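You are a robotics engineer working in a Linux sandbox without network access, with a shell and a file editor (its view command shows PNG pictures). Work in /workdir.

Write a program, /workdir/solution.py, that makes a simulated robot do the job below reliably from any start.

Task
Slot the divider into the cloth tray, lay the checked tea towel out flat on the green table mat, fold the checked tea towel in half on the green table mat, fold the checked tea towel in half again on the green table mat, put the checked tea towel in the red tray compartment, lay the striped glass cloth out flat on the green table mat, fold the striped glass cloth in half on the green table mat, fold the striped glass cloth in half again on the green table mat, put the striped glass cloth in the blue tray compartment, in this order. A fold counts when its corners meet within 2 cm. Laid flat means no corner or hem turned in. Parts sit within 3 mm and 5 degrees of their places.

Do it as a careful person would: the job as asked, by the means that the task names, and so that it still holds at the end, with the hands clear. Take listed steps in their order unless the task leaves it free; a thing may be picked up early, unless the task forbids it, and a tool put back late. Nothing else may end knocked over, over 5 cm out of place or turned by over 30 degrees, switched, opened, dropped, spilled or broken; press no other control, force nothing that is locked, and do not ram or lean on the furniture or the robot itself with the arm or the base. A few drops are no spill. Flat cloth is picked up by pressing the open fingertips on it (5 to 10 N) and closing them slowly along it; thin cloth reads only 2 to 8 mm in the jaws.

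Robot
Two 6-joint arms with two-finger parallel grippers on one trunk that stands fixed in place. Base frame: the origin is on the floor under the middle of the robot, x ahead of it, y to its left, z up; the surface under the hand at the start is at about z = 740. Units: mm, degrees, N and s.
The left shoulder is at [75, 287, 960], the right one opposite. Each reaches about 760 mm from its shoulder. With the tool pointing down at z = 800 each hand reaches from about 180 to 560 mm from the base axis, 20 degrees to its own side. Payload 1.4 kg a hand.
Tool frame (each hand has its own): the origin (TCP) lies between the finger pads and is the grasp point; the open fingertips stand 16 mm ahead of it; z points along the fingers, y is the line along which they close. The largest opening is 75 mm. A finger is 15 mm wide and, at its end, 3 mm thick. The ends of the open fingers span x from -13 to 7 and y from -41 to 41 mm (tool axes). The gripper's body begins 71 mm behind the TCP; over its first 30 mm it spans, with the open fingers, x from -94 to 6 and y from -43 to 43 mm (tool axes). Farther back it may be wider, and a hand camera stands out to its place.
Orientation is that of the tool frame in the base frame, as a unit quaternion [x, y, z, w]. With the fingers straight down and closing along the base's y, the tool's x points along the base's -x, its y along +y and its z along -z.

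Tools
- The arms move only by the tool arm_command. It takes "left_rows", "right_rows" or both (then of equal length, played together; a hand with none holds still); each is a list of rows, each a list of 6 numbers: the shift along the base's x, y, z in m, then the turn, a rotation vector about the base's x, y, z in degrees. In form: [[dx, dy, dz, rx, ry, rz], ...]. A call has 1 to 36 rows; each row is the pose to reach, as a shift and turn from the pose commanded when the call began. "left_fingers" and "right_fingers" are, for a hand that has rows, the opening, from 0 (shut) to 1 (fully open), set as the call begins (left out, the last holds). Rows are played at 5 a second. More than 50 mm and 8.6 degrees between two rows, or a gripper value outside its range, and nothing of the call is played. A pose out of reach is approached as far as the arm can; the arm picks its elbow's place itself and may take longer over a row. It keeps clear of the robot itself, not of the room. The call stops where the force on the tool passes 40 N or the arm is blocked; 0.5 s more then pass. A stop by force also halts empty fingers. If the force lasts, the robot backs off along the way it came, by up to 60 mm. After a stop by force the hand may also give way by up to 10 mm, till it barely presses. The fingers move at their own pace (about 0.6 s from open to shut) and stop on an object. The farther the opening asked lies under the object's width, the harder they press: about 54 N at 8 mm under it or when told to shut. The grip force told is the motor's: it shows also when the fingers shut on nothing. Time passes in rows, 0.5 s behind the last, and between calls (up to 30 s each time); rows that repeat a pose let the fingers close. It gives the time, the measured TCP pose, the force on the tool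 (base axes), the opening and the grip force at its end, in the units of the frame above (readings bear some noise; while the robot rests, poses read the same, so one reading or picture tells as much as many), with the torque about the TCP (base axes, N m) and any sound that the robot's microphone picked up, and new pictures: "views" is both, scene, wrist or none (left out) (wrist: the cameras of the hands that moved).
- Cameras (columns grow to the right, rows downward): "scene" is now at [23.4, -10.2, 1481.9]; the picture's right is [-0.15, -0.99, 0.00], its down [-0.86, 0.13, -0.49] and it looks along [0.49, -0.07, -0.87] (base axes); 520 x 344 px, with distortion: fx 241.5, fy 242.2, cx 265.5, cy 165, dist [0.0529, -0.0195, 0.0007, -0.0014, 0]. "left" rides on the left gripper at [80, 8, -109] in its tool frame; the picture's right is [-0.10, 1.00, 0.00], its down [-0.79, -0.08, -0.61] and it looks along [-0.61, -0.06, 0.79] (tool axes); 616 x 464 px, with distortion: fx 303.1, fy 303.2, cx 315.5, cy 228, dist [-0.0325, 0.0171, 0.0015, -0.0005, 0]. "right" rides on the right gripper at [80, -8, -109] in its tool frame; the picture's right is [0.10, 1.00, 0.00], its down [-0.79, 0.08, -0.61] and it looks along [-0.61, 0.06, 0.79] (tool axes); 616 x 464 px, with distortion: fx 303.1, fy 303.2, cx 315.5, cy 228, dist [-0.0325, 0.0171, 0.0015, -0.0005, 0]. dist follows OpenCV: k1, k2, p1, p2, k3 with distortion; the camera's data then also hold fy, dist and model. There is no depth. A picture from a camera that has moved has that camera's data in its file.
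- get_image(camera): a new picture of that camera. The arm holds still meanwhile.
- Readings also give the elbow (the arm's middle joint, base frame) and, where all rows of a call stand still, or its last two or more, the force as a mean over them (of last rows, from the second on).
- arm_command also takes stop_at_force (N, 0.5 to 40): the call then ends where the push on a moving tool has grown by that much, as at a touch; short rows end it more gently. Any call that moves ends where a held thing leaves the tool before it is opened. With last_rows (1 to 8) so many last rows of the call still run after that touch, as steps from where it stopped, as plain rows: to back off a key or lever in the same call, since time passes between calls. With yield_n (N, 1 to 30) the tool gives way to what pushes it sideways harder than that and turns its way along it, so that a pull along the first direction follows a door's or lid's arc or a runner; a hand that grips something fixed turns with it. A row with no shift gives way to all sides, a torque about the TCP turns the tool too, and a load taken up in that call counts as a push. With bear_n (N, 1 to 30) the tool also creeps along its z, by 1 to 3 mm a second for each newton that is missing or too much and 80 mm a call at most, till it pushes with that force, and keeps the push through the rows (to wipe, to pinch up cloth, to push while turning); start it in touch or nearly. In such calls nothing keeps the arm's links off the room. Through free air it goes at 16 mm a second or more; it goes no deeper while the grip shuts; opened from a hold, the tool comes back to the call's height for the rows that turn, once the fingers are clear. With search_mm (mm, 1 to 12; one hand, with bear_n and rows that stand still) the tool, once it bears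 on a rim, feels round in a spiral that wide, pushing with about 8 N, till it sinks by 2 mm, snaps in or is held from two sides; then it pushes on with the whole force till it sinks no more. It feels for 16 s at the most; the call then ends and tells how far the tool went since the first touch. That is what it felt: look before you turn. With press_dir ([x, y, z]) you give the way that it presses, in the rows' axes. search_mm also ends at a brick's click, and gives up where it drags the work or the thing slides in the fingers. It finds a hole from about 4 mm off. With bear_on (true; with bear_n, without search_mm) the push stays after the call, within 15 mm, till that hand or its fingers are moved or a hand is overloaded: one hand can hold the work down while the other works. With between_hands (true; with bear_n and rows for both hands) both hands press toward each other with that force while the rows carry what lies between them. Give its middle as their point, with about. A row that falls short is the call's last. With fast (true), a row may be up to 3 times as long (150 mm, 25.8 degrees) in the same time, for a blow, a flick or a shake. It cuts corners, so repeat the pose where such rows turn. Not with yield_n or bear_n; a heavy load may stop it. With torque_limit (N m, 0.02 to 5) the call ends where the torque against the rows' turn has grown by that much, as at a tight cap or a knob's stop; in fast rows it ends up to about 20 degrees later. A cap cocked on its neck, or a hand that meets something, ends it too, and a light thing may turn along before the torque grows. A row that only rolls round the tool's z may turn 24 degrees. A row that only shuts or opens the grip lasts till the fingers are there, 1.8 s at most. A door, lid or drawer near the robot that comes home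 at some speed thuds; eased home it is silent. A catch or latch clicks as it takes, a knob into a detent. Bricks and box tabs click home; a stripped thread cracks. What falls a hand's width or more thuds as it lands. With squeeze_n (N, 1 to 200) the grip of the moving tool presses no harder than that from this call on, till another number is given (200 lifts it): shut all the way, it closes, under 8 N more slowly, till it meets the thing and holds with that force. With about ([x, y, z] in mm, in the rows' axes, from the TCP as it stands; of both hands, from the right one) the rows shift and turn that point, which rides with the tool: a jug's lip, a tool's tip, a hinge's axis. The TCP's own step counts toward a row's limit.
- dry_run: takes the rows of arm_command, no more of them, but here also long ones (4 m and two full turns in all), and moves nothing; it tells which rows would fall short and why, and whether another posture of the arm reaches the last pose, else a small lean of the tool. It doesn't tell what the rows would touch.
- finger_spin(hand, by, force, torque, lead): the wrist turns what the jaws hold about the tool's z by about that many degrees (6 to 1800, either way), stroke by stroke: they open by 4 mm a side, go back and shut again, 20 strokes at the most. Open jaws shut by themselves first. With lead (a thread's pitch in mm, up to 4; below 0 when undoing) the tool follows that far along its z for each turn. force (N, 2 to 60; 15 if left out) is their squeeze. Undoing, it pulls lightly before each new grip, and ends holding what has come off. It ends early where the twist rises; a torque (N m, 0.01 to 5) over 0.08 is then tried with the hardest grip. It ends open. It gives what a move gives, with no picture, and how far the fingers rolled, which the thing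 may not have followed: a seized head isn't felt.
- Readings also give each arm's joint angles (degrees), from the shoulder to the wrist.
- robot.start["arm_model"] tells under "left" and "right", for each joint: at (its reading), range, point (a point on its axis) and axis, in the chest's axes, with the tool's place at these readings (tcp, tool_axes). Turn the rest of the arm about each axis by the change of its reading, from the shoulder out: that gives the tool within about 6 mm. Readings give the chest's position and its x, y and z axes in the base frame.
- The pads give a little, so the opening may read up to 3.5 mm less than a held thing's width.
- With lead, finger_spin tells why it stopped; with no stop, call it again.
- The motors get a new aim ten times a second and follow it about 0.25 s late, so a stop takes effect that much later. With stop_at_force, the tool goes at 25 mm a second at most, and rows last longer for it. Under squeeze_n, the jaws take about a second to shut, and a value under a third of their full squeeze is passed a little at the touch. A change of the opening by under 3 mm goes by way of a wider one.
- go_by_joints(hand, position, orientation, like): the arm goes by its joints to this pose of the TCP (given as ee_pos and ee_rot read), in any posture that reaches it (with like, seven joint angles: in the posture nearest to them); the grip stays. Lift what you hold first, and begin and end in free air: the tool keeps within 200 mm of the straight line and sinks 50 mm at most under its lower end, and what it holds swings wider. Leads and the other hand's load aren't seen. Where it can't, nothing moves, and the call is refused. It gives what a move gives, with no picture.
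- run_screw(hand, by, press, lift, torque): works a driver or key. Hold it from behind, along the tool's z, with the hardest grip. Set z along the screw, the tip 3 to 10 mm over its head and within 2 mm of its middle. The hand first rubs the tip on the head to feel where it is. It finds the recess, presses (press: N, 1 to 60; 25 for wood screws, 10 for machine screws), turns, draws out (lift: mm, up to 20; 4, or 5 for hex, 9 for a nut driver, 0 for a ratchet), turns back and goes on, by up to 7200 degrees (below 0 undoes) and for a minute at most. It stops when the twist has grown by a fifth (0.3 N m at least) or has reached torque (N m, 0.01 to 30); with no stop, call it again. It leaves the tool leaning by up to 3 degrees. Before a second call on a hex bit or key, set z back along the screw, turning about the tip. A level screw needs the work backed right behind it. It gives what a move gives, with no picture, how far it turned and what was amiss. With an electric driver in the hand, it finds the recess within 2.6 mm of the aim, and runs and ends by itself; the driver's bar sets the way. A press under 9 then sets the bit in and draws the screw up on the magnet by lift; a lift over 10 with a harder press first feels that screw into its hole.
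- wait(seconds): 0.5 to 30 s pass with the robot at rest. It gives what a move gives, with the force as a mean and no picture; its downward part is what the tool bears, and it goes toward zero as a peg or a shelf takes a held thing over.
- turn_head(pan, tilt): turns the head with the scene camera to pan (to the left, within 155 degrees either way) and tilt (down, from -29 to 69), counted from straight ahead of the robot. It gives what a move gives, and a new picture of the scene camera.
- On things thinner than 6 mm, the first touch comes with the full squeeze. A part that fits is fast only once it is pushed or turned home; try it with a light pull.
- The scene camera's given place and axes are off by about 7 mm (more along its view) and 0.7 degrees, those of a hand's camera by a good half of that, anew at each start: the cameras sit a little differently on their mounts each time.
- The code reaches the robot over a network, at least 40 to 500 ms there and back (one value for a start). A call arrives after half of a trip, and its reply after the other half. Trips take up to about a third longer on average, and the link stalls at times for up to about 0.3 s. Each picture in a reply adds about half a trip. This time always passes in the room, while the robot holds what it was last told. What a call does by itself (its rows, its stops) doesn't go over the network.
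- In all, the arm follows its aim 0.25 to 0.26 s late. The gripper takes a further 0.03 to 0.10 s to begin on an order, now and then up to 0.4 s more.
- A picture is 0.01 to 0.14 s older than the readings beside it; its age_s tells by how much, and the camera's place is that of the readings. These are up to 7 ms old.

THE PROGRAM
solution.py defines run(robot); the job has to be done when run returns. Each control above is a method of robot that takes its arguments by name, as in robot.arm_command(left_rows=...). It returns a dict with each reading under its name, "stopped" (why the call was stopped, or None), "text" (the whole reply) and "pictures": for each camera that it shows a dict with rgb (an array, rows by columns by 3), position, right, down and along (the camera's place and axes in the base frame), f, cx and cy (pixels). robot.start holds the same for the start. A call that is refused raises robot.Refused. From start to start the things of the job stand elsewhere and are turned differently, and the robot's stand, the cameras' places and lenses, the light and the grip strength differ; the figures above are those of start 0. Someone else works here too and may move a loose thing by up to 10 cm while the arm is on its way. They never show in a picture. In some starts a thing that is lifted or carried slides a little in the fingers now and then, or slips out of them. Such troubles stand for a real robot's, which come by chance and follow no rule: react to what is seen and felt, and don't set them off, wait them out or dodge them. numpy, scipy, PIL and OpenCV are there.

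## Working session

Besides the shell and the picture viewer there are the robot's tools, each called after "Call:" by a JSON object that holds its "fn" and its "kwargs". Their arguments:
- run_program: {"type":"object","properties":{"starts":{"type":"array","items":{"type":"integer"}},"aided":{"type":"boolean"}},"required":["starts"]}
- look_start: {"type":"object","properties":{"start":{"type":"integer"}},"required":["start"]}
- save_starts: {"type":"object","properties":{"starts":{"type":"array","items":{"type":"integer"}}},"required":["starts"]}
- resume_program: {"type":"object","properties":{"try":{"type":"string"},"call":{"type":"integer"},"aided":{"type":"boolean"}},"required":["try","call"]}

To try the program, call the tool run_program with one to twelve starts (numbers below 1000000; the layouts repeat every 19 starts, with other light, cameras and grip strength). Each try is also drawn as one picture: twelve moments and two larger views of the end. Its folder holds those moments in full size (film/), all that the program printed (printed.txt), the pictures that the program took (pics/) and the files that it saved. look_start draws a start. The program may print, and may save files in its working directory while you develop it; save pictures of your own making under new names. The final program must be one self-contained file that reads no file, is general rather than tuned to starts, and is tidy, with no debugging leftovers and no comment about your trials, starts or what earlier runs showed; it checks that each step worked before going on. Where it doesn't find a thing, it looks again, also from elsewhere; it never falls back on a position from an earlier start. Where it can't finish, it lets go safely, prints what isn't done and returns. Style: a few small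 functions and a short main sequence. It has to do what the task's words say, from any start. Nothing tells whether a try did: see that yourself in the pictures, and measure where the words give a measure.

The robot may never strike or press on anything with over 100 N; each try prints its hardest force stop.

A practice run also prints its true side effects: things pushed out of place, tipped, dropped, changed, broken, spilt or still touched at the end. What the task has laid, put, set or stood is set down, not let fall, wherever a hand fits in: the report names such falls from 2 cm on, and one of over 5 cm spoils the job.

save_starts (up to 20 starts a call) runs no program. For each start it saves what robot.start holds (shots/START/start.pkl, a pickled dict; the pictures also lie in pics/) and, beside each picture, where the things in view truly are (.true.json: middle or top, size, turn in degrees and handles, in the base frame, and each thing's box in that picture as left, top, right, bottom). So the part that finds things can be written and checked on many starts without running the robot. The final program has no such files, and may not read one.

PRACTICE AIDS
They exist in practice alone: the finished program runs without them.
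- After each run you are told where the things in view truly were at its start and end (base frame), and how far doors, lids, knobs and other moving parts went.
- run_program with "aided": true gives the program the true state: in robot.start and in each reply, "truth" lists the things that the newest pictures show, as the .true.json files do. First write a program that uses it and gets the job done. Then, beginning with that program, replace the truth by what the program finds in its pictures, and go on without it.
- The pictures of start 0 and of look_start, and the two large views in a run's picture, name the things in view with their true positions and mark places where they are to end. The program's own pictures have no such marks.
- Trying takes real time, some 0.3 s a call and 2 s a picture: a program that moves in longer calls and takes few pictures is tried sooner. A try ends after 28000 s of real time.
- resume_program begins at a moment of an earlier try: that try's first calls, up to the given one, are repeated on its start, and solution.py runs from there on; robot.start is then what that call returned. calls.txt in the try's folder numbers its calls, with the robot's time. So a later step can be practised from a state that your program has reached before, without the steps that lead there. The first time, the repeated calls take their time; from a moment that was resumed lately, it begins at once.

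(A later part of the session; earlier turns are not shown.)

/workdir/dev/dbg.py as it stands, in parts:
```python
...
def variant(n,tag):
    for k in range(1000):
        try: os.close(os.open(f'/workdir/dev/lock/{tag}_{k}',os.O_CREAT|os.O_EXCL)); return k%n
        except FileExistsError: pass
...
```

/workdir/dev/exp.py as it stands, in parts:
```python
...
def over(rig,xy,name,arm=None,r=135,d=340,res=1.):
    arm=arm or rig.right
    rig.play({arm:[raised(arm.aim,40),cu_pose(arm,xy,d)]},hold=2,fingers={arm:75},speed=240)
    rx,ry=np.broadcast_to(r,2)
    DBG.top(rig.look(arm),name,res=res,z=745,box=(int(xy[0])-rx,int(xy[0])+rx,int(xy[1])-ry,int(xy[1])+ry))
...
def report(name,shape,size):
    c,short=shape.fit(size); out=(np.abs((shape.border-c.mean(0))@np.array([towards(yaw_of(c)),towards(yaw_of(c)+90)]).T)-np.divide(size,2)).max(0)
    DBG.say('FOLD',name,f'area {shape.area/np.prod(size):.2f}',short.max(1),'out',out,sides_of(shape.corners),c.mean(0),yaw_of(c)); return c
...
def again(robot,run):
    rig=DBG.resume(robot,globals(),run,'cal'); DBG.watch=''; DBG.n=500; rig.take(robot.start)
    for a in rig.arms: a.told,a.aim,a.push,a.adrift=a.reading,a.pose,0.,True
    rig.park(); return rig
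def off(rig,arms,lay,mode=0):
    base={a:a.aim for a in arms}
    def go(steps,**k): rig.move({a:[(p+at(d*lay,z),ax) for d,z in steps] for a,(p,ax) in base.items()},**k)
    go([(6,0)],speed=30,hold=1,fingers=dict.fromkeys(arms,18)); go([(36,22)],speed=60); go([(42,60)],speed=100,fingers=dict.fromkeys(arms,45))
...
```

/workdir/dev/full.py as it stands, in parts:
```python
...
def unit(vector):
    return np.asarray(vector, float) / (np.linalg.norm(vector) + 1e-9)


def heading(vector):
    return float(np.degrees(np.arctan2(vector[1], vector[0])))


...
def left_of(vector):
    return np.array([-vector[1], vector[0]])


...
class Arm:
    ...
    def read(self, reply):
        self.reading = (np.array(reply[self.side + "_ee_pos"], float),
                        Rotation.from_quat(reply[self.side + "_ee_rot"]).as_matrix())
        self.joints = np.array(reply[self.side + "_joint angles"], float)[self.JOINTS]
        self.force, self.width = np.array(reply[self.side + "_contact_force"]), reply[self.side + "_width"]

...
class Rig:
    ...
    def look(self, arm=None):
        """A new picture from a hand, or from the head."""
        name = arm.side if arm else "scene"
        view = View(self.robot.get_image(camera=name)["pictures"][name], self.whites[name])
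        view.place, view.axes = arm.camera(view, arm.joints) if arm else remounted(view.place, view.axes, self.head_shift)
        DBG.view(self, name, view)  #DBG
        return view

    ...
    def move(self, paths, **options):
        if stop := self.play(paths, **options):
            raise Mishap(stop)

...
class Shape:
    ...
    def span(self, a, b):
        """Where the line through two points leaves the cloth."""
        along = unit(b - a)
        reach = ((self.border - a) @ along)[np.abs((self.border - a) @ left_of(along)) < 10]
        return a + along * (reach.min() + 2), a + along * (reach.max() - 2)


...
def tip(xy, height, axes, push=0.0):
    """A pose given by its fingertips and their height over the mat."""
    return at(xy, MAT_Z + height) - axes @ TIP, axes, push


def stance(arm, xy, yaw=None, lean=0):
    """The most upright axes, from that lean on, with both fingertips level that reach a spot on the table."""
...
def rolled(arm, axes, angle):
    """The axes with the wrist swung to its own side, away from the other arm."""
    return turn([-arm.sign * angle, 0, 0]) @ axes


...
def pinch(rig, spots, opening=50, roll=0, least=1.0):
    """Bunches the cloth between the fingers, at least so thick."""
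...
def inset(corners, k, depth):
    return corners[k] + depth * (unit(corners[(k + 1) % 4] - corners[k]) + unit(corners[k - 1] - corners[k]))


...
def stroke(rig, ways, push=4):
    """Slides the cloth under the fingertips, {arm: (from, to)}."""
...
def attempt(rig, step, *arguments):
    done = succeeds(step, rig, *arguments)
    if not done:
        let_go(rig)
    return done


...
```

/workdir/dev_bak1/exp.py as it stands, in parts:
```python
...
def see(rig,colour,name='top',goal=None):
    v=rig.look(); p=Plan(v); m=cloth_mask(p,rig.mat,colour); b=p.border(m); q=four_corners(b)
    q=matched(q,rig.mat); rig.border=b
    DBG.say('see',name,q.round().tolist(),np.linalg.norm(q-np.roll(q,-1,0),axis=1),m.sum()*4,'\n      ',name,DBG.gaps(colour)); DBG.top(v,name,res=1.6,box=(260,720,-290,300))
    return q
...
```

```bash
cd /workdir; cat dev/p5_job.py dev/exp.py dev/e16.py
```

```text
# ---------------------------------------------------------------- the job

def see(rig, colour, wide=False):
    """The outline of the cloth of that colour, with the hands out of the way."""
    def finder(view):
        plan = Plan(view)
        mask = cloth_mask(plan, rig.mat, colour)
        DBG.top(view, "top", res=1.6, box=(250, 740, -290, 330))  #DBG
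        return None if mask is None else Shape(plan, mask, rig.mat)

    rig.park(wide=wide)
    return search(rig, finder, colour + " cloth", rig.left)


def let_go(rig):
    """Sets down on the mat what the fingers hold, and opens them."""
    tips = {arm: arm.aim[0] + arm.aim[1] @ TIP for arm in rig.arms if 0.45 < arm.width < 15}
    if tips and max(place[2] for place in tips.values()) > MAT_Z + 15:
        middle = np.mean(list(tips.values()), 0)
        shift = np.clip(middle[:2], rig.mat_centre - [60, 60], rig.mat_centre + [-20, 60]) - middle[:2]
        rig.play({arm: [tip(place[:2] + shift / 2, max(place[2] - MAT_Z, 90), facing(0, 12)), tip(place[:2] + shift, 12, facing(0, 24))]
                  for arm, place in tips.items()}, speed=120, hold=1)
    rig.grip(dict.fromkeys(rig.arms, 40))


def attempt(rig, step, *arguments):
    done = succeeds(step, rig, *arguments)
    if not done:
        let_go(rig)
    return done


def lay_flat(rig, colour, size):
    """Works on the cloth till it lies flat by the mat's near edge; gives its outline."""
    goal = rectangle(rig.mat_centre + ((size[0] - MAT_SIZE[0]) / 2 + 30) * towards(rig.mat_yaw), rig.mat_yaw, size)
    pairs, strokes = [FAR, NEAR], 0
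    for step in range(14):
        shape = see(rig, colour, wide=step == 0)
        corners, short = shape.fit(size)
        placed = np.linalg.norm(corners - goal, axis=1).max() < 20 and within(rig.mat, corners, 4).all()
        DBG.hook(rig, shape, step)  #DBG
        DBG.say("flat?", colour, f"on {shape.on_mat:.2f} area {shape.area / np.prod(size):.2f}", short.max(1), sides_of(shape.corners), (corners - goal).mean(0), yaw_of(corners), placed)  #DBG
        if placed and short.max() < 11 + strokes:
            return shape
        if shape.on_mat < 0.5:
            attempt(rig, fetch, shape.corners, goal + [0.18 * (goal.mean(0) - shape.middle)[0], size[1] / 3 - 90])
        elif short.max() < 30 and strokes < 4:
            strokes += 1
            attempt(rig, smooth, shape.corners, corners if placed else goal)
        else:
            attempt(rig, hang, shape.corners, goal, pairs[0])
            pairs, strokes = pairs[::-1], 0
    raise Trouble(f"the {colour} cloth would not lie flat")
SIZES={'red':(300,400),'blue':(280,280)}
def cu_pose(arm,xy,d,lo=-20):
    for lean in range(lo,60,4):
        ax=facing(arm.bearing(xy),lean); cam=ax@arm.mount[1]
        place=at(xy,MAT_Z)-cam@unit([0,-0.26,1])*d-ax@arm.mount[0]
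        if arm.reaches(place,ax): break
    return place,ax
def over(rig,xy,name,arm=None,r=135,d=340,res=1.):
    arm=arm or rig.right
    rig.play({arm:[raised(arm.aim,40),cu_pose(arm,xy,d)]},hold=2,fingers={arm:75},speed=240)
    rx,ry=np.broadcast_to(r,2)
    DBG.top(rig.look(arm),name,res=res,z=745,box=(int(xy[0])-rx,int(xy[0])+rx,int(xy[1])-ry,int(xy[1])+ry))
def begin(robot):
    rig=Rig(DBG.wrap(robot)); DBG.watch=''
    rig.park(wide=True); find_mat(rig)
    for a in rig.arms: calibrate(rig,a); rig.park(wide=True)
    DBG.mark(rig,'cal'); return rig
def guarded(f):
    def g(robot):
        try: f(robot)
        except Exception:
            import traceback; DBG.say('CRASH',traceback.format_exc()[-900:])
    return g
def crop(rig,name,box=(170,50,380,230)):
    v=rig.look(); DBG.img(name,cv2.resize(v.rgb[box[1]:box[3],box[0]:box[2]],None,fx=1.6,fy=1.6,interpolation=cv2.INTER_CUBIC))
def report(name,shape,size):
    c,short=shape.fit(size); out=(np.abs((shape.border-c.mean(0))@np.array([towards(yaw_of(c)),towards(yaw_of(c)+90)]).T)-np.divide(size,2)).max(0)
    DBG.say('FOLD',name,f'area {shape.area/np.prod(size):.2f}',short.max(1),'out',out,sides_of(shape.corners),c.mean(0),yaw_of(c)); return c
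def put(rig,q,tray,colour,mode,o=48,outside=8):
    R=rig.right; c=(tray[0]+tray[1][:,0]*FLOOR_AT[colour])[:2]; yaw=heading(tray[1][:,0]); y0=yaw_of(q)
    s=sides_of(q); size=(s[1]+s[3])/2,(s[0]+s[2])/2; G=rectangle(c,yaw,size)
    w={'A':[.5,0,0,.5],'E':[.5,0,0,.5],'C':[.5,0,0,.5],'B':[0,0,.5,.5],'D':[0,0,0,1]}[mode]
    e=np.dot(w,q); out=unit(e-q.mean(0)); inner=o-outside+(14 if mode=='D' else 0)
    a=e-out*(inner-o/2); g=np.dot(w,G); lay=unit(g-c); L=2*np.linalg.norm(g-c)-inner
    if mode=='C': lay=-lay; g=2*c-g
    b=g-lay*(inner-5); hy=heading(out)+90
    lean=next(l for l in range(0,48,3) if R.reaches(*tip(b,10,facing(hy+yaw-y0,l))[:2]) or l==45) if mode!='B' else 0
    ax=stance(R,a,hy,lean); bx=turn([0,0,yaw-y0])@ax
    DBG.say('PUT',mode,a,b,lean,L)
    pinch(rig,{R:(a,turn(5*np.r_[left_of(out),0])@ax)},o,least=2.5)
    if mode=='A':
        rig.move({R:[tip(a,20,ax),tip(a+45*out+[(b-a)[0]*.4,0],85,ax),tip(b-130*lay,85,bx),tip(b-30*lay,60,bx),tip(b,30,bx),tip(b,14,bx)]},speed=90,hold=1)
    else:
        rig.move({R:[tip(a,20,ax),tip(a-out*L*.6,L*.8,ax),tip(a-out*L*.7,L+85,ax)]},speed=100)
        rig.move({R:[tip(b-lay*(L-5),L+85,bx),tip(b-lay*(L-5),L+25,bx)]},speed=120,hold=3); crop(rig,'hang'+mode,(250,40,460,220))
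        rig.move({R:[tip(b-lay*(L-10),L,bx),tip(b-lay*L*.25,L*.28+5,bx),tip(b-5*lay,20,bx),tip(b,13,bx)]},speed=80,hold=1)
    rig.grip({R:22}); rig.move({R:[(R.aim[0]+at(20*lay,2),R.aim[1]),(R.aim[0]+at(22*lay,60),R.aim[1])]},speed=60)
    over(rig,c,'put'+mode)
def both(rig,name):
    DBG.img(name,np.hstack([rig.look(a).rgb[0:400,130:500] for a in rig.arms]))
def tilted(axes,lay,a): return turn(a*np.r_[left_of(lay),0])@axes
def corner_cu(rig,xy,name):
    L=rig.left; rig.play({L:[raised(L.aim,40),cu_pose(L,xy,200,10)]},hold=2,fingers={L:75},speed=240)
    DBG.top(rig.look(L),name,res=.45,z=744,box=(int(xy[0])-60,int(xy[0])+60,int(xy[1])-60,int(xy[1])+60))
def again(robot,run):
    rig=DBG.resume(robot,globals(),run,'cal'); DBG.watch=''; DBG.n=500; rig.take(robot.start)
    for a in rig.arms: a.told,a.aim,a.push,a.adrift=a.reading,a.pose,0.,True
    rig.park(); return rig
def off(rig,arms,lay,mode=0):
    base={a:a.aim for a in arms}
    def go(steps,**k): rig.move({a:[(p+at(d*lay,z),ax) for d,z in steps] for a,(p,ax) in base.items()},**k)
    go([(6,0)],speed=30,hold=1,fingers=dict.fromkeys(arms,18)); go([(36,22)],speed=60); go([(42,60)],speed=100,fingers=dict.fromkeys(arms,45))
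def wtops(rig,name,c,rx=190,ry=150,res=1.):
    import dbg; ims=[]
    for a in rig.arms:
        v=rig.look(a); im=dbg.topview(v,z=743,res=res,box=(int(c[0])-rx,int(c[0])+rx,int(c[1])-ry,int(c[1])+ry))
        for b in rig.arms:
            p=b.pose[0]+b.pose[1]@TIP; cv2.drawMarker(im,(int((int(c[1])+ry-p[1])/res),int((int(c[0])+rx-p[0])/res)),(255,255,0),1,9)
        ims.append(im)
    DBG.img(name,np.hstack(ims))
exec(open('/workdir/dev/exp.py').read())
def off(rig,arms,lay,mode):
    base={a:a.aim for a in arms}
    def go(steps,**k): rig.move({a:[(p+at(d*lay,z),ax) for d,z in steps] for a,(p,ax) in base.items()},**k)
    if mode==0:
        go([(6,0)],speed=30,hold=1,fingers=dict.fromkeys(arms,18)); go([(36,22)],speed=60); go([(42,60)],speed=100,fingers=dict.fromkeys(arms,45))
    else:
        go([(18,2)],speed=45,hold=1,fingers=dict.fromkeys(arms,40)); go([(30,25),(36,60)],speed=60)
def fold1(rig,shape,size,V):
    left,right,corners=rig.left,rig.right,shape.corners
    near,far=shape.span(corners[2:].mean(0),corners[:2].mean(0)); along=unit(far-near); near,far=near+24*along,far-24*along
    spots={right:(far,stance(right,far,heading(along),30)),left:(near,stance(left,near,heading(along),24))}
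    pinch(rig,{right:spots[right]},44)
    rig.move({right:[tip(far,5,spots[right][1]),tip(far,8,rolled(right,spots[right][1],30))]})
    pinch(rig,{left:spots[left]},44,roll=10)
    drop=size[1]/2-14; lay=-left_of(along); back=-.5*drop; middle=(near+far)/2
    def carry(*steps,**k): rig.move({h:[tip(xy+ah*lay+s*unit(xy-middle),z,rolled(h,ax,{left:rl,right:rr}[h])) for ah,z,s,rl,rr in steps] for h,(xy,ax) in spots.items()},**k)
    carry((0,25,0,15,25),(0,50,2,15,25),(0,drop+22,2,15,25),(back-18,drop+22,2,15,25),speed=100,hold=3)
    carry((back+12,drop-10,2,15,25),(back+.78*drop,.25*drop,2,10,30),(back+drop+2,12,2,3,40),(back+drop+12,8,0,0,40),speed=80,hold=1)
    off(rig,list(spots),lay,V)
def fold2(rig,shape,size,V):
    L,R=rig.arms
    ends=shape.span(shape.corners[1:3].mean(0),shape.corners[[0,3]].mean(0)); along=unit(ends[1]-ends[0]); lay=-left_of(along)
    depth,lean=(24,24) if size[1]>180 else (18,38)
    spots={arm:(xy:=end+arm.sign*depth*along,stance(arm,xy,heading(arm.sign*along),lean)) for arm,end in zip(rig.arms,ends)}
    H=size[0]/2-36; end=np.mean(ends,0)[0]-370; sp=4
    pinch(rig,spots,72,least=2.5)
    def carry(*steps,up=0,**k): rig.move({h:[tip(xy+ah*lay-h.sign*s*along,z+(up if h is R else 0),tilted(ax,lay,t)) for ah,z,s,t in steps] for h,(xy,ax) in spots.items()},**k)
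    a=end-H-15; T=45 if V==1 else 30; up=15 if V==2 else 0
    carry((0,25,0,0),(0,50,sp,0),(0,H+25,sp,10),(a-110,H+25,sp,T),speed=100,hold=2)
    if V==1: carry((a-105,H+8,sp,T),(a-80,H-12,sp,T),(a,H-16,sp,T),speed=70,hold=1)
    else: carry((a-110,H+5,sp,T),(a,H-20,sp,T),speed=70,hold=1,up=up)
    both(rig,'b_run')
    carry((a+.4*H,.6*H,sp,(T+45)/2),(a+.8*H,.28*H,sp,45),(end-8,12,sp,45),(end,9,0,45),speed=70,hold=1)
    off(rig,list(spots),lay,0)
@guarded
def run(robot):
    V=DBG.variant(6,'l'); rig=begin(robot); L,R=rig.arms; DBG.say('VARIANT',V)
    slot_divider(rig)
    for n,colour in enumerate(('red','blue')):
        size=SIZES[colour]
        shape=lay_flat(rig,colour,size)
        attempt(rig,fold1,shape,size,(V+n)%2); size=size[0],size[1]/2
        shape=see(rig,colour); q=report('half',shape,size); over(rig,q.mean(0),'half',L,(175,135),420,1.3)
        rig.park()
        attempt(rig,fold2,shape,size,V//2); size=size[0]/2,size[1]
        shape=see(rig,colour); q=report('quarter',shape,size); over(rig,q.mean(0),'quarter')
        rig.park(wide=True); tray=spot_tray(rig.look(),0,('red','blue')[n:])
        attempt(rig,put,shape.corners,tray,colour,'EA'[n])
    rig.park(wide=True)
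```

```bash
cd /workdir; cat dev/p2_divider.py; cat dev/dbg.py dev/build.py dev/e17.py dev/rows.py dev/mont.py dev/wtop.py; nproc; free -g
```

```text
# ---------------------------------------------------------------- tray and divider

FLOOR_Z, RIM_Z = 746.0, 780.0
TRAY_INSIDE = (378.0, 238.0)
FLOOR_SIZE, FLOOR_AT = (173.0, 234.0), {"red": 100.5, "blue": -100.5}
DIVIDER = np.array([236.0, 14.0, 52.0])
BOX = np.array([[x, y, z] for x in (-0.5, 0.5) for y in (-0.5, 0.5) for z in (-0.5, 0.5)])


def beyond(view, rays, corners):
    """By about how many pixels the rays pass outside the convex body with these corners."""
    local = (corners - view.place) @ view.axes
    planes = np.cross(local[:, None], local).reshape(-1, 3)
    planes = planes[((planes @ local.T).max(1) < 1e-3) & planes.any(1)]
    return 300 * (rays @ planes.T / np.hypot(planes[:, 0], planes[:, 1])).max(1)


def fit_pose(misfit, pose, spread):
    """The pose near the given one that fits best, and its points' median misfit."""
    def errors(x, scale):
        misses = misfit(*remounted(*pose, x * spread))
        return np.r_[np.sign(misses) * scale * np.sqrt(np.log1p((misses / scale) ** 2) * 40 / len(misses)), x]

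    x = np.zeros(6)
    for scale in (12, 4, 1.5):
        x = least_squares(errors, x, args=(scale,), max_nfev=15).x
    pose = remounted(*pose, x * spread)
    return pose, np.median(np.abs(misfit(*pose)))


def thinned(points, count=250):
    return points[::len(points) // count + 1]


def fit_tray(view, guess, colours=("red", "blue"), divider=None):
    """The tray's pose (middle of its floor) from where its coloured floors meet wood, or None."""
    rays = {}
    for colour in colours:
        points, _, _, outer = outline(view.rgb, blobs(ndi.binary_opening(dyed(view.rgb, colour, 2.1), iterations=2), 300))
        keep = np.linalg.norm(view.ground(points, FLOOR_Z) - (guess[0] + guess[1][:, 0] * FLOOR_AT[colour])[:2], axis=1) < 175
        if divider:
            keep &= beyond(view, view.rays(points), divider[0] + BOX * DIVIDER @ divider[1].T) > 9
        rays[colour] = view.rays(thinned(points[keep & (outer[:, 1] > 1.15 * outer[:, 2])]))
    if sum(map(len, rays.values())) < 60:
        return None

    def misfit(place, axes):
        rim = place + (BOX[::2] * [*TRAY_INSIDE, 0] + UP * (RIM_Z - FLOOR_Z)) @ axes.T
        floors = {c: place + (BOX[::2] * [*FLOOR_SIZE, 0] + [FLOOR_AT[c], 0, 0]) @ axes.T for c in rays}
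        return np.concatenate([np.maximum(beyond(view, rays[c], floors[c]), beyond(view, rays[c], rim)) for c in rays])

    pose, miss = fit_pose(misfit, guess, np.array([10, 10, 1.5, 0.3, 0.3, 3]))
    DBG.say("tray", pose[0], turn_vector(pose[1]), miss)  #DBG
    return pose if miss < 1.5 else None


def spot_tray(view, yaw, colours=("red", "blue")):
    plan, middles = Plan(view, FLOOR_Z, box=(250, 890, -640, -100)), []
    for colour in colours:
        plain = ndi.distance_transform_edt(dyed(plan.rgb, colour, 1.9) & plan.seen) * plan.step > 35
        if not plain.any():
            return None
        middles.append(plan.places[plain].mean(0))
    yaw = heading(middles[0] - middles[1]) if len(middles) == 2 else yaw
    middle = np.mean([m - FLOOR_AT[c] * towards(yaw) for c, m in zip(colours, middles)], 0)
    return fit_tray(view, (at(middle, FLOOR_Z), turn([0, 0, yaw])), colours)


def is_dark_wood(rgb):
    r, g, b = cv2.GaussianBlur(rgb.astype(np.float32), (0, 0), 0.8).transpose(2, 0, 1) + 2
    return (g < 85) & (r > 1.02 * g) & (r < 2 * g) & (r > 1.22 * b) & (g > b)


def off_tray(view, rays, tray):
    shell = tray[0] + (BOX * [TRAY_INSIDE[0] + 12, TRAY_INSIDE[1] + 12, RIM_Z - TABLE_Z] + 14 * UP) @ tray[1].T
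    return beyond(view, rays, shell) > 1.5


def fit_divider(view, guess, spread, tray=None):
    """The divider's pose (its middle) from its dark outline, leaving out what may be the tray's wall; or None."""
    points, _, inner, outer = outline(view.rgb, blobs(ndi.binary_opening(is_dark_wood(view.rgb)), 60), 3.0)
    if len(points) < 40:
        return None
    rays = view.rays(points)
    near = np.abs(beyond(view, rays, guess[0] + BOX * DIVIDER @ guess[1].T)) < 4 + 4500 / np.linalg.norm(guess[0] - view.place)
    rays = thinned(rays[near & (outer.max(1) > 1.25 * inner.max(1)) & (tray is None or off_tray(view, rays, tray))])
    if len(rays) < 40:
        return None
    pose, miss = fit_pose(lambda place, axes: beyond(view, rays, place + BOX * DIVIDER @ axes.T), guess, np.array(spread))
    DBG.say("divider", pose[0], heading(pose[1][:, 0]), pose[1][2, :2] * 57.3, miss, len(rays))  #DBG
    DBG.box(view, rays, pose[0] + BOX * DIVIDER @ pose[1].T)  #DBG
    return pose if miss < 1 + 300 / np.linalg.norm(pose[0] - view.place) else None


def spot_divider(view, tray):
    """The divider where it stands outside the tray."""
    z = TABLE_Z + DIVIDER[2] / 2
    plan = Plan(view, z, 3.0, (280, 880, -600, 200))
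    free = off_tray(view, view.rays(plan.pixels), tray).reshape(plan.seen.shape)
    dark = plan.redraw(is_dark_wood(view.rgb).astype(np.float32)) * free
    cells, best = np.stack(np.mgrid[-52:53, -52:53], -1) * plan.step, (0.35, None, None)
    for yaw in range(-90, 90, 2):
        along, across = np.abs(cells @ towards(yaw)), np.abs(cells @ towards(yaw + 90))
        bar, ring = (along < 130) & (across < 13), (along < 150) & (across < 30)
        score = cv2.filter2D(dark, -1, bar / bar.sum() - 0.5 * (ring & ~bar) / (ring & ~bar).sum())
        if score.max() > best[0]:
            best = score.max(), plan.places.reshape(-1, 2)[score.argmax()], yaw
    DBG.say("bar", best)  #DBG
    return None if best[1] is None else fit_divider(view, (at(best[1], z), turn([0, 0, best[2]])), [8, 8, 0, 0, 0, 3], tray)


# How the hand holds the divider: from above, near the end that its camera sees.
HOLD = np.array([-62.0, 0.0, 19.0]), facing(0, 20)


def joined(pose, relative):
    return pose[0] + pose[1] @ relative[0], pose[1] @ relative[1]


def inverse(pose):
    return -pose[1].T @ pose[0], pose[1].T


def raised(pose, height):
    return pose[0] + height * UP, pose[1]


def take_divider(rig, tray, divider):
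    """Grips the divider; gives its pose, or None."""
    arm = rig.right
    for back, height in ((35, 60), (18, 36)):
        rig.play({arm: [joined(divider, (HOLD[0] + [-back, 0, height], HOLD[1]))]}, hold=2, fingers={arm: 34}, squeeze_n=200)
        divider = fit_divider(rig.look(arm), divider, [8, 8, 0, 0, 0, 3], tray)
        if divider is None:
            return None
    if rig.play({arm: [raised(joined(divider, HOLD), 28), joined(divider, HOLD)]}, speed=60, hold=1):
        return None
    rig.grip({arm: 0}, rows=3)
    return divider if 9 < arm.width < 17 else None


def slot_pose(tray, along=0.0, across=0.0, lift=0.0, tilt=0.0, swing=0.0):
    """A pose of the divider, counted from its seat at the lower corner of the end by the mat."""
    seat, corner = tray[1] @ turn([0, 0, -90]), DIVIDER * [0.5, 0, 0.5]
    axes = seat @ turn([0, 0, swing]) @ turn([0, -tilt, 0])
    return tray[0] + seat @ [along - corner[0], across, lift] + axes @ corner, axes


def slot_state(tray, pose):
    """The five numbers of slot_pose for a pose of the divider."""
    place, axes = joined(inverse(slot_pose(tray)), pose)
    corner = DIVIDER * [0.5, 0, 0.5]
    return np.r_[place + corner - axes @ corner, np.degrees(np.arcsin(axes[2, 0])), heading(axes[:, 0])]


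def wiggle(start, end, swing, rows=18):
    """Slot states from start to end, with a swing about them that dies away."""
    return [np.add(start, np.subtract(end, start) * min(1, 1.3 * k / rows)) + np.multiply(swing, np.sin(k * 1.05) * min(1, (rows - k) / 6))
            for k in range(1, rows + 1)]


def insert_divider(rig, tray):
    """Sets one end of the held divider into its slot, draws it to the wall and lowers the other end."""
    arm, held, rim = rig.right, inverse(HOLD), RIM_Z - FLOOR_Z

    def go(states, **options):
        rig.move({arm: [joined(slot_pose(tray, *state), inverse(held)) for state in states]}, **options)
        DBG.say("slot", np.array(states[-1], float), slot_state(tray, joined(arm.pose, held)))  #DBG
        if arm.width < 9:
            raise Mishap("the divider has left the fingers")
        return slot_state(tray, joined(arm.pose, held))

    rig.move({arm: [raised(arm.aim, max(5.0, RIM_Z + 63 - arm.aim[0][2]))]}, speed=80)
    go([(14, 32, rim + 14, 6, 0)], speed=120, hold=2)
    view = rig.look(arm)
    held = joined(inverse(arm.pose), fit_divider(view, joined(arm.pose, held), [6, 1, 1, 0, 0, 0.5]) or joined(arm.pose, held))
    tray = fit_tray(view, tray, divider=joined(arm.pose, held)) or tray
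    DBG.say("held", joined(HOLD, held)[0], turn_vector(joined(HOLD, held)[1]))  #DBG
    go([(9, 0, rim + 12, 6, 0)], speed=60)
    for short, width in ((9, 4), (13, 7), (24, 4)):
        if go(wiggle((short, 0, rim + 4, 6, 0), (short, 0, 20, 6, 0), (0, width, 0, 0, 0)))[2] < 27:
            break
    else:
        raise Mishap("the divider's end rests on the rim")
    for start, end, width in ((short, -8, short / 5), (5, -5, 5), (6, -5, 9)):
        if go(wiggle((start, 0, 20, 6, 0), (end, 0, 20, 6, 0), (0, width, 0, 0, 0), 12 if end < -5 else 18))[0] < 2.5:
            break
    if go(wiggle((-7, 0, 20, 6, 0), (-7, 0, 14, 0, 0), (0, 0, 0, 0, 1.5)))[3] > 3:
        go(wiggle((-9, 0, 14, 0, 0), (-9, 0, 14, 0, 0), (0, 0, 0, 0, 3)))
    _, _, lift, tilt, _ = go([(0, 0, -7, 0, 0)], speed=30, hold=2)
    rig.look(arm)  #DBG
    if lift > 6 or tilt > 1.6:
        raise Mishap("the divider does not go down")


def divider_is_seated(rig, tray):
    arm = rig.right
    rig.play({arm: [(at(tray[0][:2] - [40, 0], 880), facing(0, 12))]}, hold=2)
    view = rig.look(arm)
    tray = fit_tray(view, tray, divider=slot_pose(tray)) or tray
    seen = fit_divider(view, slot_pose(tray), [0, 0, 5, 0, 3, 0])
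    return seen is not None and -9 < seen[0][2] - slot_pose(tray)[0][2] < 2 and abs(seen[1][2, 0]) < 0.025


def succeeds(step, *arguments):
    try:
        step(*arguments)
    except Mishap as mishap:
        print(f"{step.__name__}: {mishap}")
        DBG.say("MISHAP", step.__name__, mishap)  #DBG
        return False
    return True


def slot_divider(rig):
    arm = rig.right
    for _ in range(5):
        tray = search(rig, lambda view: spot_tray(view, rig.mat_yaw), "tray", arm)
        stand = take_divider(rig, tray, search(rig, lambda view: spot_divider(view, tray), "divider", arm))
        if stand and not any(succeeds(insert_divider, rig, tray) for _ in range(3) if arm.width > 9) and arm.width > 9:
            rig.play({arm: [raised(arm.aim, 40), raised(joined(stand, HOLD), 60), raised(joined(stand, HOLD), -2)]}, speed=80, hold=2)
        rig.grip({arm: 34})
        rig.play({arm: [raised(arm.aim, 60)]})
        seated = stand and divider_is_seated(rig, tray)
        rig.park(wide=True)
        if seated:
            return
    raise Trouble("the divider would not go into its slot")
import pickle, sys, os, time, cv2, numpy as np
np.set_printoptions(precision=1,suppress=True,linewidth=200)
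class Proxy:
    def __init__(s,robot,d): s._r=robot; s._d=d; s.start=robot.start; s.Refused=robot.Refused
    def __getattr__(s,n):
        f=getattr(s._r,n)
        def g(**k):
            s._d.n+=1
            r=f(**k)
            if 't' in r: s._d.t=r['t']
            if r.get('truth'): s._d.truth.update({t['name']:t for t in r['truth']})
            return r
        return g
class Dbg:
    def __init__(s): s.n=0; s.t=0; s.truth={}; s.f=None; s.t0=time.time(); s.k=0
    def wrap(s,robot):
        s.f=open('log.txt','w'); s.truth.update({t['name']:t for t in robot.start.get('truth',[])}); return Proxy(robot,s)
    def say(s,*a):
        print(f'[{s.n} {s.t:.0f}s]',*[np.round(x,2) if isinstance(x,float) else x for x in a],file=s.f or sys.stdout,flush=True)
    def keep(s,name,o):
        if s.f: pickle.dump(o,open(f'k_{name}.pkl','wb'))
    def img(s,name,rgb):
        if s.f: cv2.imwrite(f'x_{s.n:03d}_{name}.png',np.ascontiguousarray(rgb[...,::-1]))
        else: s.last=rgb
    def moved(s,rig,arms,reply):
        k=2
        while sys._getframe(k).f_code.co_name in('move','carry','go','<lambda>'): k+=1
        who=sys._getframe(k).f_code.co_name
        if who in('grip','park','jump'): who=sys._getframe(k+1).f_code.co_name+'.'+who
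        s.say('  .',who,*[f"|{a.side[0]} {a.pose[0]} e{a.pose[0]-a.aim[0]} Fz{a.force[2]:.0f} w{a.width} t{np.degrees(a.pose[1][2,1]):.1f}" for a in arms],reply['stopped'] or '')
        extra=[l for l in reply['text'].split('\n') if not l.startswith(('left_','right_','chest','head','t:','stops so')) and 'joints allow' not in l]
        if extra: s.say('    !',extra)
    def view(s,rig,name,view):
        if not s.f: return
        pickle.dump(dict(view.__dict__,truth=dict(s.truth),mat=rig.mat),open(f'v_{s.n:03d}_{name}.pkl','wb')); s.img(name,view.rgb)
        c=[f"{n[:7]} {np.array(t['corners']).astype(int).tolist()} top {t['top_z']}" for n,t in s.truth.items() if 'corners' in t and n[:7] in getattr(s,'watch','checked striped')]
        if c: s.say('  pic',name,*c)
    def gaps(s,dye):
        t=s.truth.get({'red':'checked tea towel','blue':'striped glass cloth'}[dye])
        if not t: return ''
        c=np.array(t['corners'])[:,:2]; d=np.linalg.norm(c[:,None]-c,axis=2)
        pr=min((((0,1),(2,3)),((0,3),(1,2))),key=lambda p:d[p[0]]+d[p[1]])
        return f"TRUE pairs {[(c[a]-c[b]).astype(int).tolist() for a,b in pr]} all {d.max():.0f} top {t['top_z']} c {c.astype(int).tolist()}"
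    def box(s,view,rays,corners):
        im=np.ascontiguousarray(view.rgb.copy())
        for i in range(8):
            for j in (1,2,4):
                if not i&j: cv2.polylines(im,[np.round(view.pixels(np.linspace(corners[i],corners[i+j],12))*16).astype(np.int32)],False,(0,255,255),1,cv2.LINE_8,4)
        for u,v in view.pixels(view.place+100*rays@view.axes.T).round().astype(int): im[v%im.shape[0],u%im.shape[1]]=(255,0,255)
        s.img('box',im)
    def mark(s,rig,name,**more):
        rig.take(rig.robot.wait(seconds=.5))
        st=dict(arms=[dict(a.__dict__) for a in rig.arms],rig={k:v for k,v in rig.__dict__.items() if k not in('robot','arms','left','right')},n=s.n,more=more,t=s.t)
        pickle.dump(st,open(f'm_{name}.pkl','wb')); s.say('MARK',name,'call',s.n,f'real {time.time()-s.t0:.0f}')
    def resume(s,robot,G,run,name):
        st=pickle.load(open(f'/workdir/runs/{run}/m_{name}.pkl','rb'))
        rig=G['Rig'].__new__(G['Rig']); rig.robot=s.wrap(robot); rig.__dict__.update(st['rig']); s.n=st['n']; s.t=st['t']
        s.say('resume',robot.start.get('t'),st['t'],robot.start.get('left_ee_pos'),st['arms'][0]['reading'][0],robot.start.get('right_ee_pos'),st['arms'][1]['reading'][0])
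        rig.arms=tuple(G['Arm'].__new__(G['Arm']) for _ in range(2))
        for a,d in zip(rig.arms,st['arms']): a.push=0.; a.adrift=False; a.__dict__.update(d)
        rig.left,rig.right=rig.arms; s.more=st['more']
        return rig
DBG=Dbg()
def topview(view,z=741,res=1.5,box=(250,880,-300,450)):
    X,Y=np.meshgrid(np.arange(box[1],box[0],-res),np.arange(box[3],box[2],-res),indexing='ij')
    uv=view.pixels(np.c_[X.ravel(),Y.ravel(),np.full(X.size,z)]).reshape(*X.shape,2).astype(np.float32)
    im=cv2.remap(view.rgb,uv[...,0],uv[...,1],cv2.INTER_CUBIC)
    for x in range(300,box[1],100):
        for y in range(-600,box[3],100):
            u,v=int((box[3]-y)/res),int((box[1]-x)/res); cv2.drawMarker(im,(u,v),(0,0,0),0,5)
    return im
Dbg.top=lambda s,view,name='top',**k: s.img(name,topview(view,**k))
Dbg.shot=lambda s,rig,arm=None: rig.look(arm)
def variant(n,tag):
    for k in range(1000):
        try: os.close(os.open(f'/workdir/dev/lock/{tag}_{k}',os.O_CREAT|os.O_EXCL)); return k%n
        except FileExistsError: pass
Dbg.variant=lambda s,n,tag: variant(n,tag)
Dbg.hook=lambda s,*a: None
import sys,glob,re
parts=sorted(glob.glob('/workdir/dev/p[0-9]_*.py'))
if sys.argv[1]=='final':
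    s='\n\n'.join(open(p).read() for p in parts)
    s=''.join(l for l in s.splitlines(True) if '#DBG' not in l)
    open('/workdir/solution.py','w').write(s)
else:
    s='\n\n'.join(open(p).read() for p in parts)
    s="import sys; sys.path.insert(0,'/workdir/dev')\nfrom dbg import DBG\n"+s
    open('/workdir/dev/full.py','w').write(s)
    if sys.argv[1]!='lib':
        if sys.argv[1]!='dev': s+='\n\n'+open(sys.argv[1]).read()
        open('/workdir/solution.py','w').write(s)
exec(open('/workdir/dev/exp.py').read())
def fold2(rig,shape,size,dl,dr,sp=4):
    L,R=rig.arms
    ends=shape.span(shape.corners[1:3].mean(0),shape.corners[[0,3]].mean(0)); along=unit(ends[1]-ends[0]); lay=-left_of(along)
    depth,lean=(24,24) if size[1]>180 else (18,38)
    spots={arm:(xy:=end+arm.sign*depth*along-d*lay,stance(arm,xy,heading(arm.sign*along),lean)) for arm,end,d in zip(rig.arms,ends,(dl,dr))}
    H=size[0]/2-36; end=np.mean(ends,0)[0]-370; c=np.mean(ends,0); DBG.say('spots',[s[0] for s in spots.values()],shape.corners.tolist())
    rig.move({a:[tip(xy,130,ax),tip(xy,90,ax)] for a,(xy,ax) in spots.items()},fingers={L:72,R:72},hold=2); wtops(rig,'w_hover',c)
    touch(rig,spots,72,7); wtops(rig,'w_touch',c)
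    rig.grip({L:0,R:0},squeeze=6,rows=8); rig.grip({L:0,R:0},squeeze=50); wtops(rig,'w_pinch',c)
    def carry(*steps,**k): rig.move({h:[tip(xy+ah*lay-h.sign*s*along,z,tilted(ax,lay,t)) for ah,z,s,t in steps] for h,(xy,ax) in spots.items()},**k)
    a=end-H-15; T=30
    carry((0,25,0,0),(0,50,sp,0),(0,H+25,sp,10),(a-110,H+25,sp,T),speed=100,hold=2)
    carry((a-110,H+5,sp,T),(a,H-20,sp,T),(a+.4*H,.6*H,sp,(T+45)/2),(a+.8*H,.28*H,sp,45),(end-8,12,sp,45),(end,9,0,45),speed=70,hold=1)
    off(rig,list(spots),lay,0)
@guarded
def run(robot):
    V=DBG.variant(99,'m'); rig=again(robot,'040_start134'); L,R=rig.arms; DBG.say('VARIANT',V)
    colour='red'; size=(300,200)
    shape=see(rig,colour); q=report('half',shape,size)
    attempt(rig,fold2,shape,size,*[(0,0),(-5,5),(5,-5),(0,0)][V%4]); size=size[0]/2,size[1]
    shape=see(rig,colour); q=report('quarter',shape,size); over(rig,q.mean(0),'quarter')
import sys,glob,re,os
from PIL import Image, ImageDraw
# rows.py run pattern scale [starts] : one row per start
run,pat,sc=sys.argv[1],sys.argv[2],float(sys.argv[3]); only=sys.argv[4].split(',') if len(sys.argv)>4 else None
rows=[]
lo,hi=(run.split('-')*2)[:2]
for d in sorted([d for d in glob.glob('/workdir/runs/*_start*') if lo<=os.path.basename(d)[:3]<=hi],key=lambda d:(os.path.basename(d)[:3],int(d.split('start')[1]))):
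    if only and d.split('start')[1] not in only: continue
    v=re.search(r'VARIANT (\S+)',open(d+'/log.txt').read())
    fs=[f for f in sorted(glob.glob(d+'/x_*.png')) if re.search(pat,os.path.basename(f))]
    ims=[]
    for f in fs:
        i=Image.open(f).convert('RGB'); i=i.resize((int(i.width*sc),int(i.height*sc)),Image.LANCZOS); dr=ImageDraw.Draw(i)
        n=d.split('start')[1]+(' v'+v.group(1) if v else '')+' '+os.path.basename(f)[2:-4]; dr.rectangle([0,0,6*len(n),11],fill='black'); dr.text((1,0),n,fill='yellow'); ims.append(i)
    if ims: rows.append(ims)
per=int(os.environ.get('PER',1)); rows=[sum(rows[k:k+per],[]) for k in range(0,len(rows),per)]
W=max(sum(i.width for i in r) for r in rows); H=sum(max(i.height for i in r) for r in rows)
M=Image.new('RGB',(W,H)); y=0
for r in rows:
    x=0
    for i in r: M.paste(i,(x,y)); x+=i.width
    y+=max(i.height for i in r)
M.save('/workdir/v.png'); print(M.size)
import sys,glob
from PIL import Image, ImageDraw
out=sys.argv[1]; cols=int(sys.argv[2]); sc=float(sys.argv[3]); fs=sys.argv[4:]
ims=[Image.open(f).convert('RGB') for f in fs]
w=int(max(i.width for i in ims)*sc);h=int(max(i.height for i in ims)*sc)
M=Image.new('RGB',(w*cols,h*((len(ims)+cols-1)//cols)))
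for k,(i,f) in enumerate(zip(ims,fs)):
    i=i.resize((int(i.width*sc),int(i.height*sc)),Image.LANCZOS); d=ImageDraw.Draw(i); n='/'.join(f.split('/')[-1:]); d.rectangle([0,0,7*len(n),12],fill='black'); d.text((2,0),n,fill='yellow')
    M.paste(i,(k%cols*w,k//cols*h))
M.save(out)
import sys,glob,re,pickle; sys.path.insert(0,'/workdir/dev')
from full import *
import dbg
def load(f):
    v=View.__new__(View); v.__dict__.update(pickle.load(open(f,'rb'))); return v
2
               total        used        free      shared  buff/cache   available
Mem:               3           0           3           0           0           3
Swap:              0           0           0
```

View /workdir/start0/pics/000_scene.png

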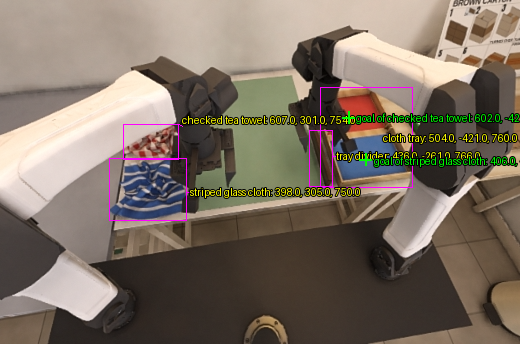

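```bash
cd /workdir; python3 dev/rows.py 040 'half|quarter|put' 0.85
```

```text
(1268, 1374)
```

View /workdir/v.png

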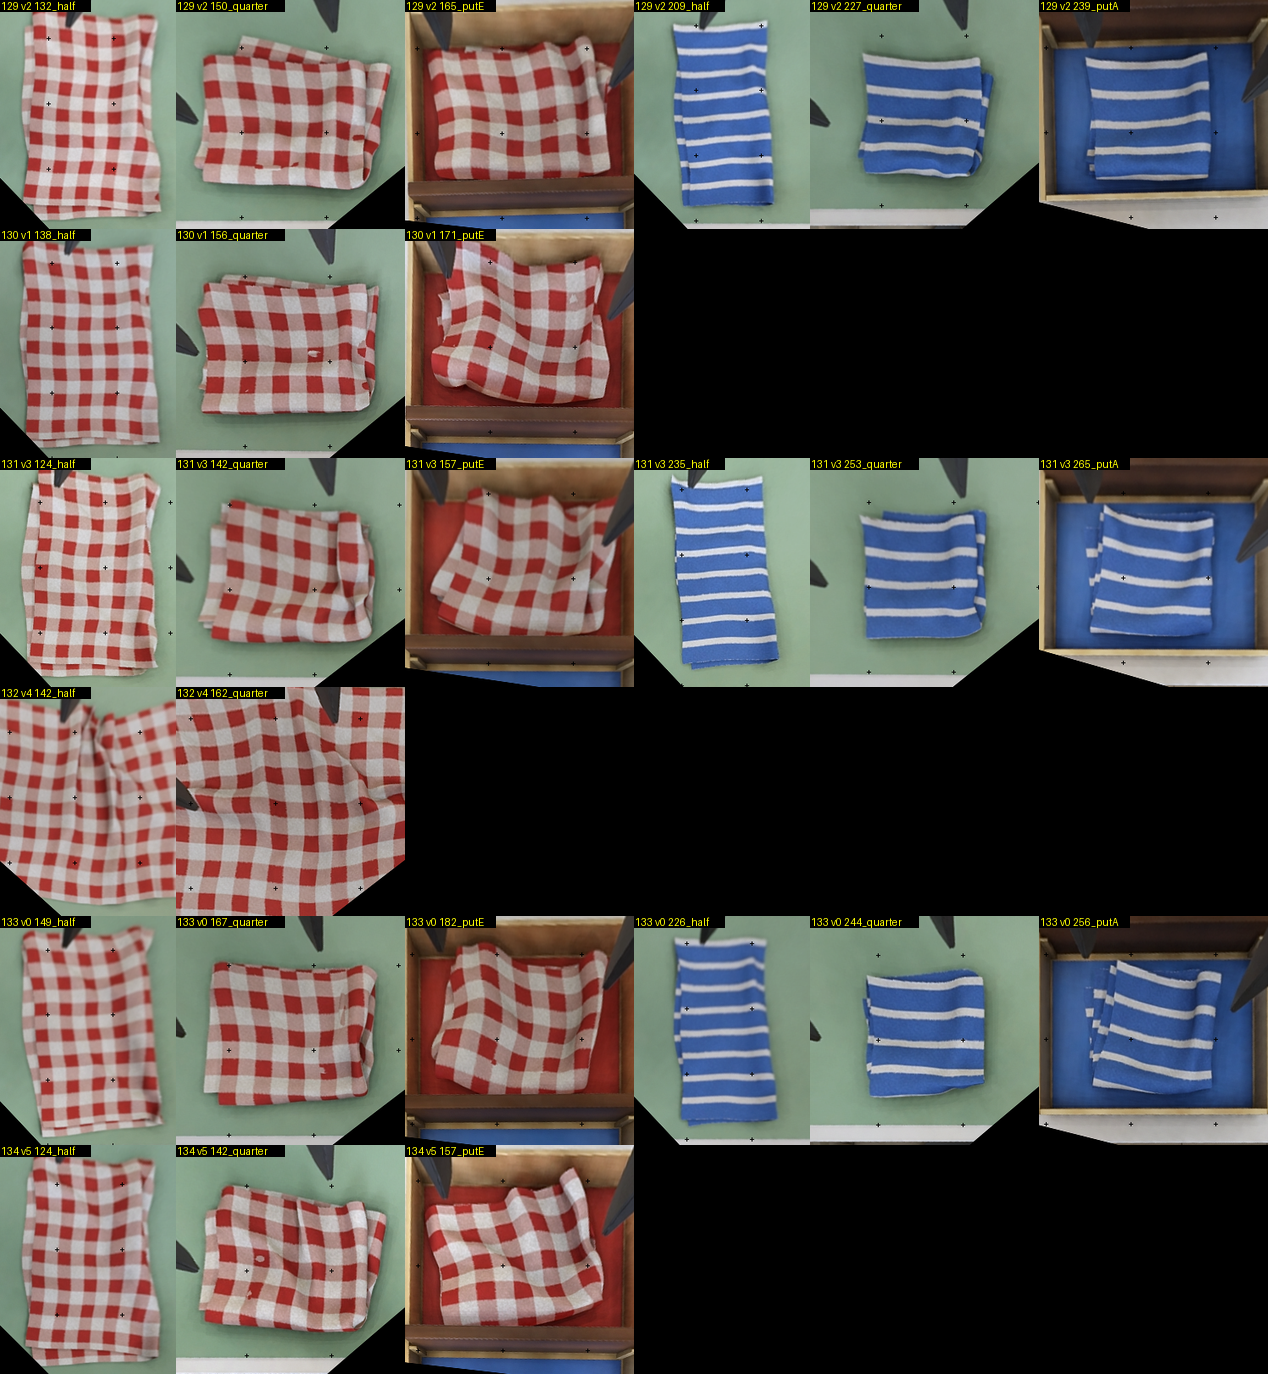

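```bash
cd /workdir; cat > dev/e18.py <<'EOF'
exec(open('/workdir/dev/exp.py').read())
@guarded
def run(robot):
    V=DBG.variant(99,'n'); rig=again(robot,'040_start134'); L,R=rig.arms; DBG.say('VARIANT',V)
    colour='red'; size=(300,200)
    shape=see(rig,colour); q=report('half',shape,size); c=q.mean(0)
    def show(n): over(rig,c,n,L,(175,150),420,1.1)
    show('s0')
    for k,(xy,d,push) in enumerate([(inset(q,2,45),(0,20),2),(inset(q,1,45),(0,20),2),((q[1]+q[2])/2-[0,50],(-15,0),2),((q[1]+q[2])/2-[0,50],(15,0),5)]):
        stroke(rig,{L:(xy,xy+d)},push); show(f's{k+1}')
EOF
python3 dev/build.py dev/e18.py
```

```text
(no output)
```

Call:
{"fn": "resume_program", "kwargs": {"try": "040_start134", "call": 121}}

```text
start 134: the program ran to its end; ended at 269 s after 35 calls; force stops 0; side effects: none; picture: runs/042_start134/film.png
truly, at the start (base frame, mm): cloth tray middle [502.0, -422.0, 760.0], turned -91.0 degrees; tray divider middle [465.0, -266.0, 766.0], turned -3.0 degrees; checked tea towel middle [607.0, 301.0, 754.0]; green table mat top [575.0, -30.0, 741.0], turned -90.0 degrees; red tray compartment top [600.0, -423.0, 746.0], turned -91.0 degrees; striped glass cloth middle [398.0, 305.0, 750.0]; blue tray compartment top [404.0, -420.0, 746.0], turned -91.0 degrees; lemon curd jar middle [385.0, -660.0, 766.0], turned -90.0 degrees; plum jam jar middle [375.0, -755.0, 766.0], turned -90.0 degrees; shortbread box middle [505.0, -660.0, 756.0], turned 3.0 degrees; fudge box middle [490.0, -750.0, 755.0], turned -4.0 degrees
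truly, at the end (base frame, mm): cloth tray middle [502.0, -422.0, 760.0], turned -91.0 degrees; tray divider middle [502.0, -422.0, 772.0], turned -91.0 degrees; checked tea towel middle [494.0, -37.0, 745.0]; green table mat top [575.0, -30.0, 741.0], turned -90.0 degrees; red tray compartment top [600.0, -423.0, 746.0], turned -91.0 degrees; striped glass cloth middle [398.0, 303.0, 750.0]; blue tray compartment top [404.0, -420.0, 746.0], turned -91.0 degrees; lemon curd jar middle [385.0, -660.0, 766.0], turned -90.0 degrees; shortbread box middle [505.0, -660.0, 756.0], turned 3.0 degrees; plum jam jar middle [375.0, -755.0, 766.0], turned -90.0 degrees
```

```bash
cd /workdir; python3 dev/rows.py 042 '_s\d' 1; grep -h stroke runs/042*/log.txt | cut -c1-150
```

```text
(1365, 319)
[511 232s]   . stroke |l [400.4  24.  761.2] e[ 3.3 -7.9  4.2] Fz3 w7.4 t0.1 
[512 233s]   . stroke |l [395.5  31.9 794.4] e[-1.6  0.  -2.6] Fz-1 w7.4 t-0.0 
[518 243s]   . stroke |l [598.5  23.7 760.8] e[-0.6 -7.6  2.5] Fz1 w7.5 t-0.3 
[519 244s]   . stroke |l [596.5  28.9 791.6] e[-2.6 -2.4 -6.6] Fz-1 w7.6 t-0.3 
[525 253s]   . stroke |l [493.    5.2 761.1] e[ 7. -1.  3.] Fz2 w7.7 t0.4 
[526 255s]   . stroke |l [486.2   9.1 793.3] e[ 0.2  2.8 -4.8] Fz-0 w7.7 t0.3 
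[532 264s]   . stroke |l [510.6   5.1 761. ] e[-4.6 -1.7  2.7] Fz6 w7.3 t-0.1 
[533 266s]   . stroke |l [512.9   5.2 798.1] e[-2.4 -1.5 -0.2] Fz-1 w7.3 t-0.4 
```

View /workdir/v.png

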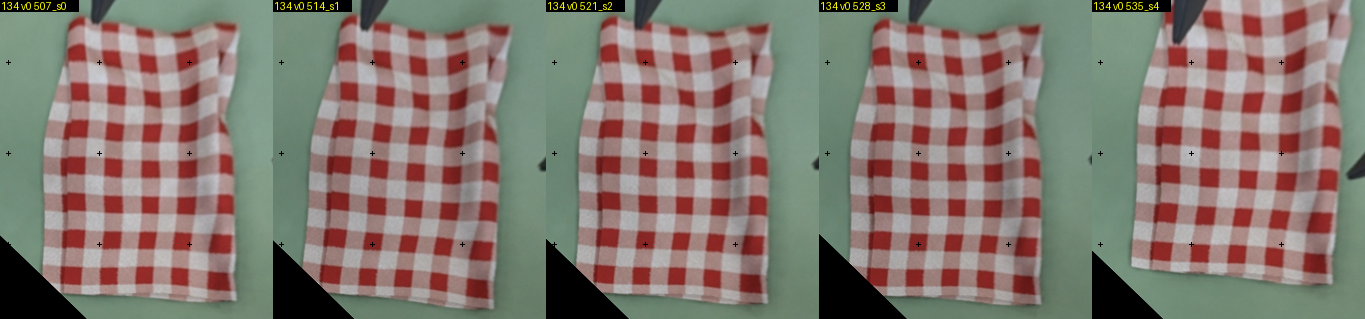

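```bash
cd /workdir; cat >> dev/exp.py <<'EOF'
def all3(rig,name):
    ims=[rig.look(a).rgb for a in rig.arms]; v=rig.look(); h=cv2.resize(v.rgb[30:250,130:380],None,fx=464/220,fy=464/220,interpolation=cv2.INTER_CUBIC)
    DBG.img(name,np.hstack(ims+[h[:464]]))
EOF
cat > dev/e19.py <<'EOF'
exec(open('/workdir/dev/exp.py').read())
def fold1(rig,shape,size,V):
    left,right,corners=rig.left,rig.right,shape.corners
    near,far=shape.span(corners[2:].mean(0),corners[:2].mean(0)); along=unit(far-near); near,far=near+24*along,far-24*along
    spots={right:(far,stance(right,far,heading(along),30)),left:(near,stance(left,near,heading(along),24))}
    DBG.say('spots',near,far,corners.tolist())
    pinch(rig,{right:spots[right]},44)
    rig.move({right:[tip(far,5,spots[right][1]),tip(far,8,rolled(right,spots[right][1],30))]})
    pinch(rig,{left:spots[left]},44,roll=10)
    all3(rig,'a_pinch')
    drop=size[1]/2-14; lay=-left_of(along); back=-.5*drop; middle=(near+far)/2
    def carry(*steps,**k): rig.move({h:[tip(xy+ah*lay+s*unit(xy-middle),z,rolled(h,ax,{left:rl,right:rr}[h])) for ah,z,s,rl,rr in steps] for h,(xy,ax) in spots.items()},**k)
    carry((0,25,0,15,25),(0,50,2,15,25),(0,drop+22,2,15,25),(back-18,drop+22,2,15,25),speed=100,hold=3)
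    all3(rig,'a_hang')
    carry((back+12,drop-10,2,15,25),(back+.78*drop,.25*drop,2,10,30),speed=80,hold=1)
    all3(rig,'a_low')
    carry((back+drop+2,12,2,3,40),(back+drop+12,8,0,0,40),speed=80,hold=1)
    all3(rig,'a_end')
    off(rig,list(spots),lay,0)
@guarded
def run(robot):
    V=DBG.variant(99,'o'); rig=again(robot,'040_start134'); L,R=rig.arms; DBG.say('VARIANT',V)
    colour='red'; size=(300,400)
    shape=see(rig,colour); q=report('flat',shape,size)
    attempt(rig,fold1,shape,size,V); size=300,200
    shape=see(rig,colour); q=report('half',shape,size); over(rig,q.mean(0),'half',L,(175,150),420,1.1)
EOF
python3 dev/build.py dev/e19.py
```

```text
(no output)
```

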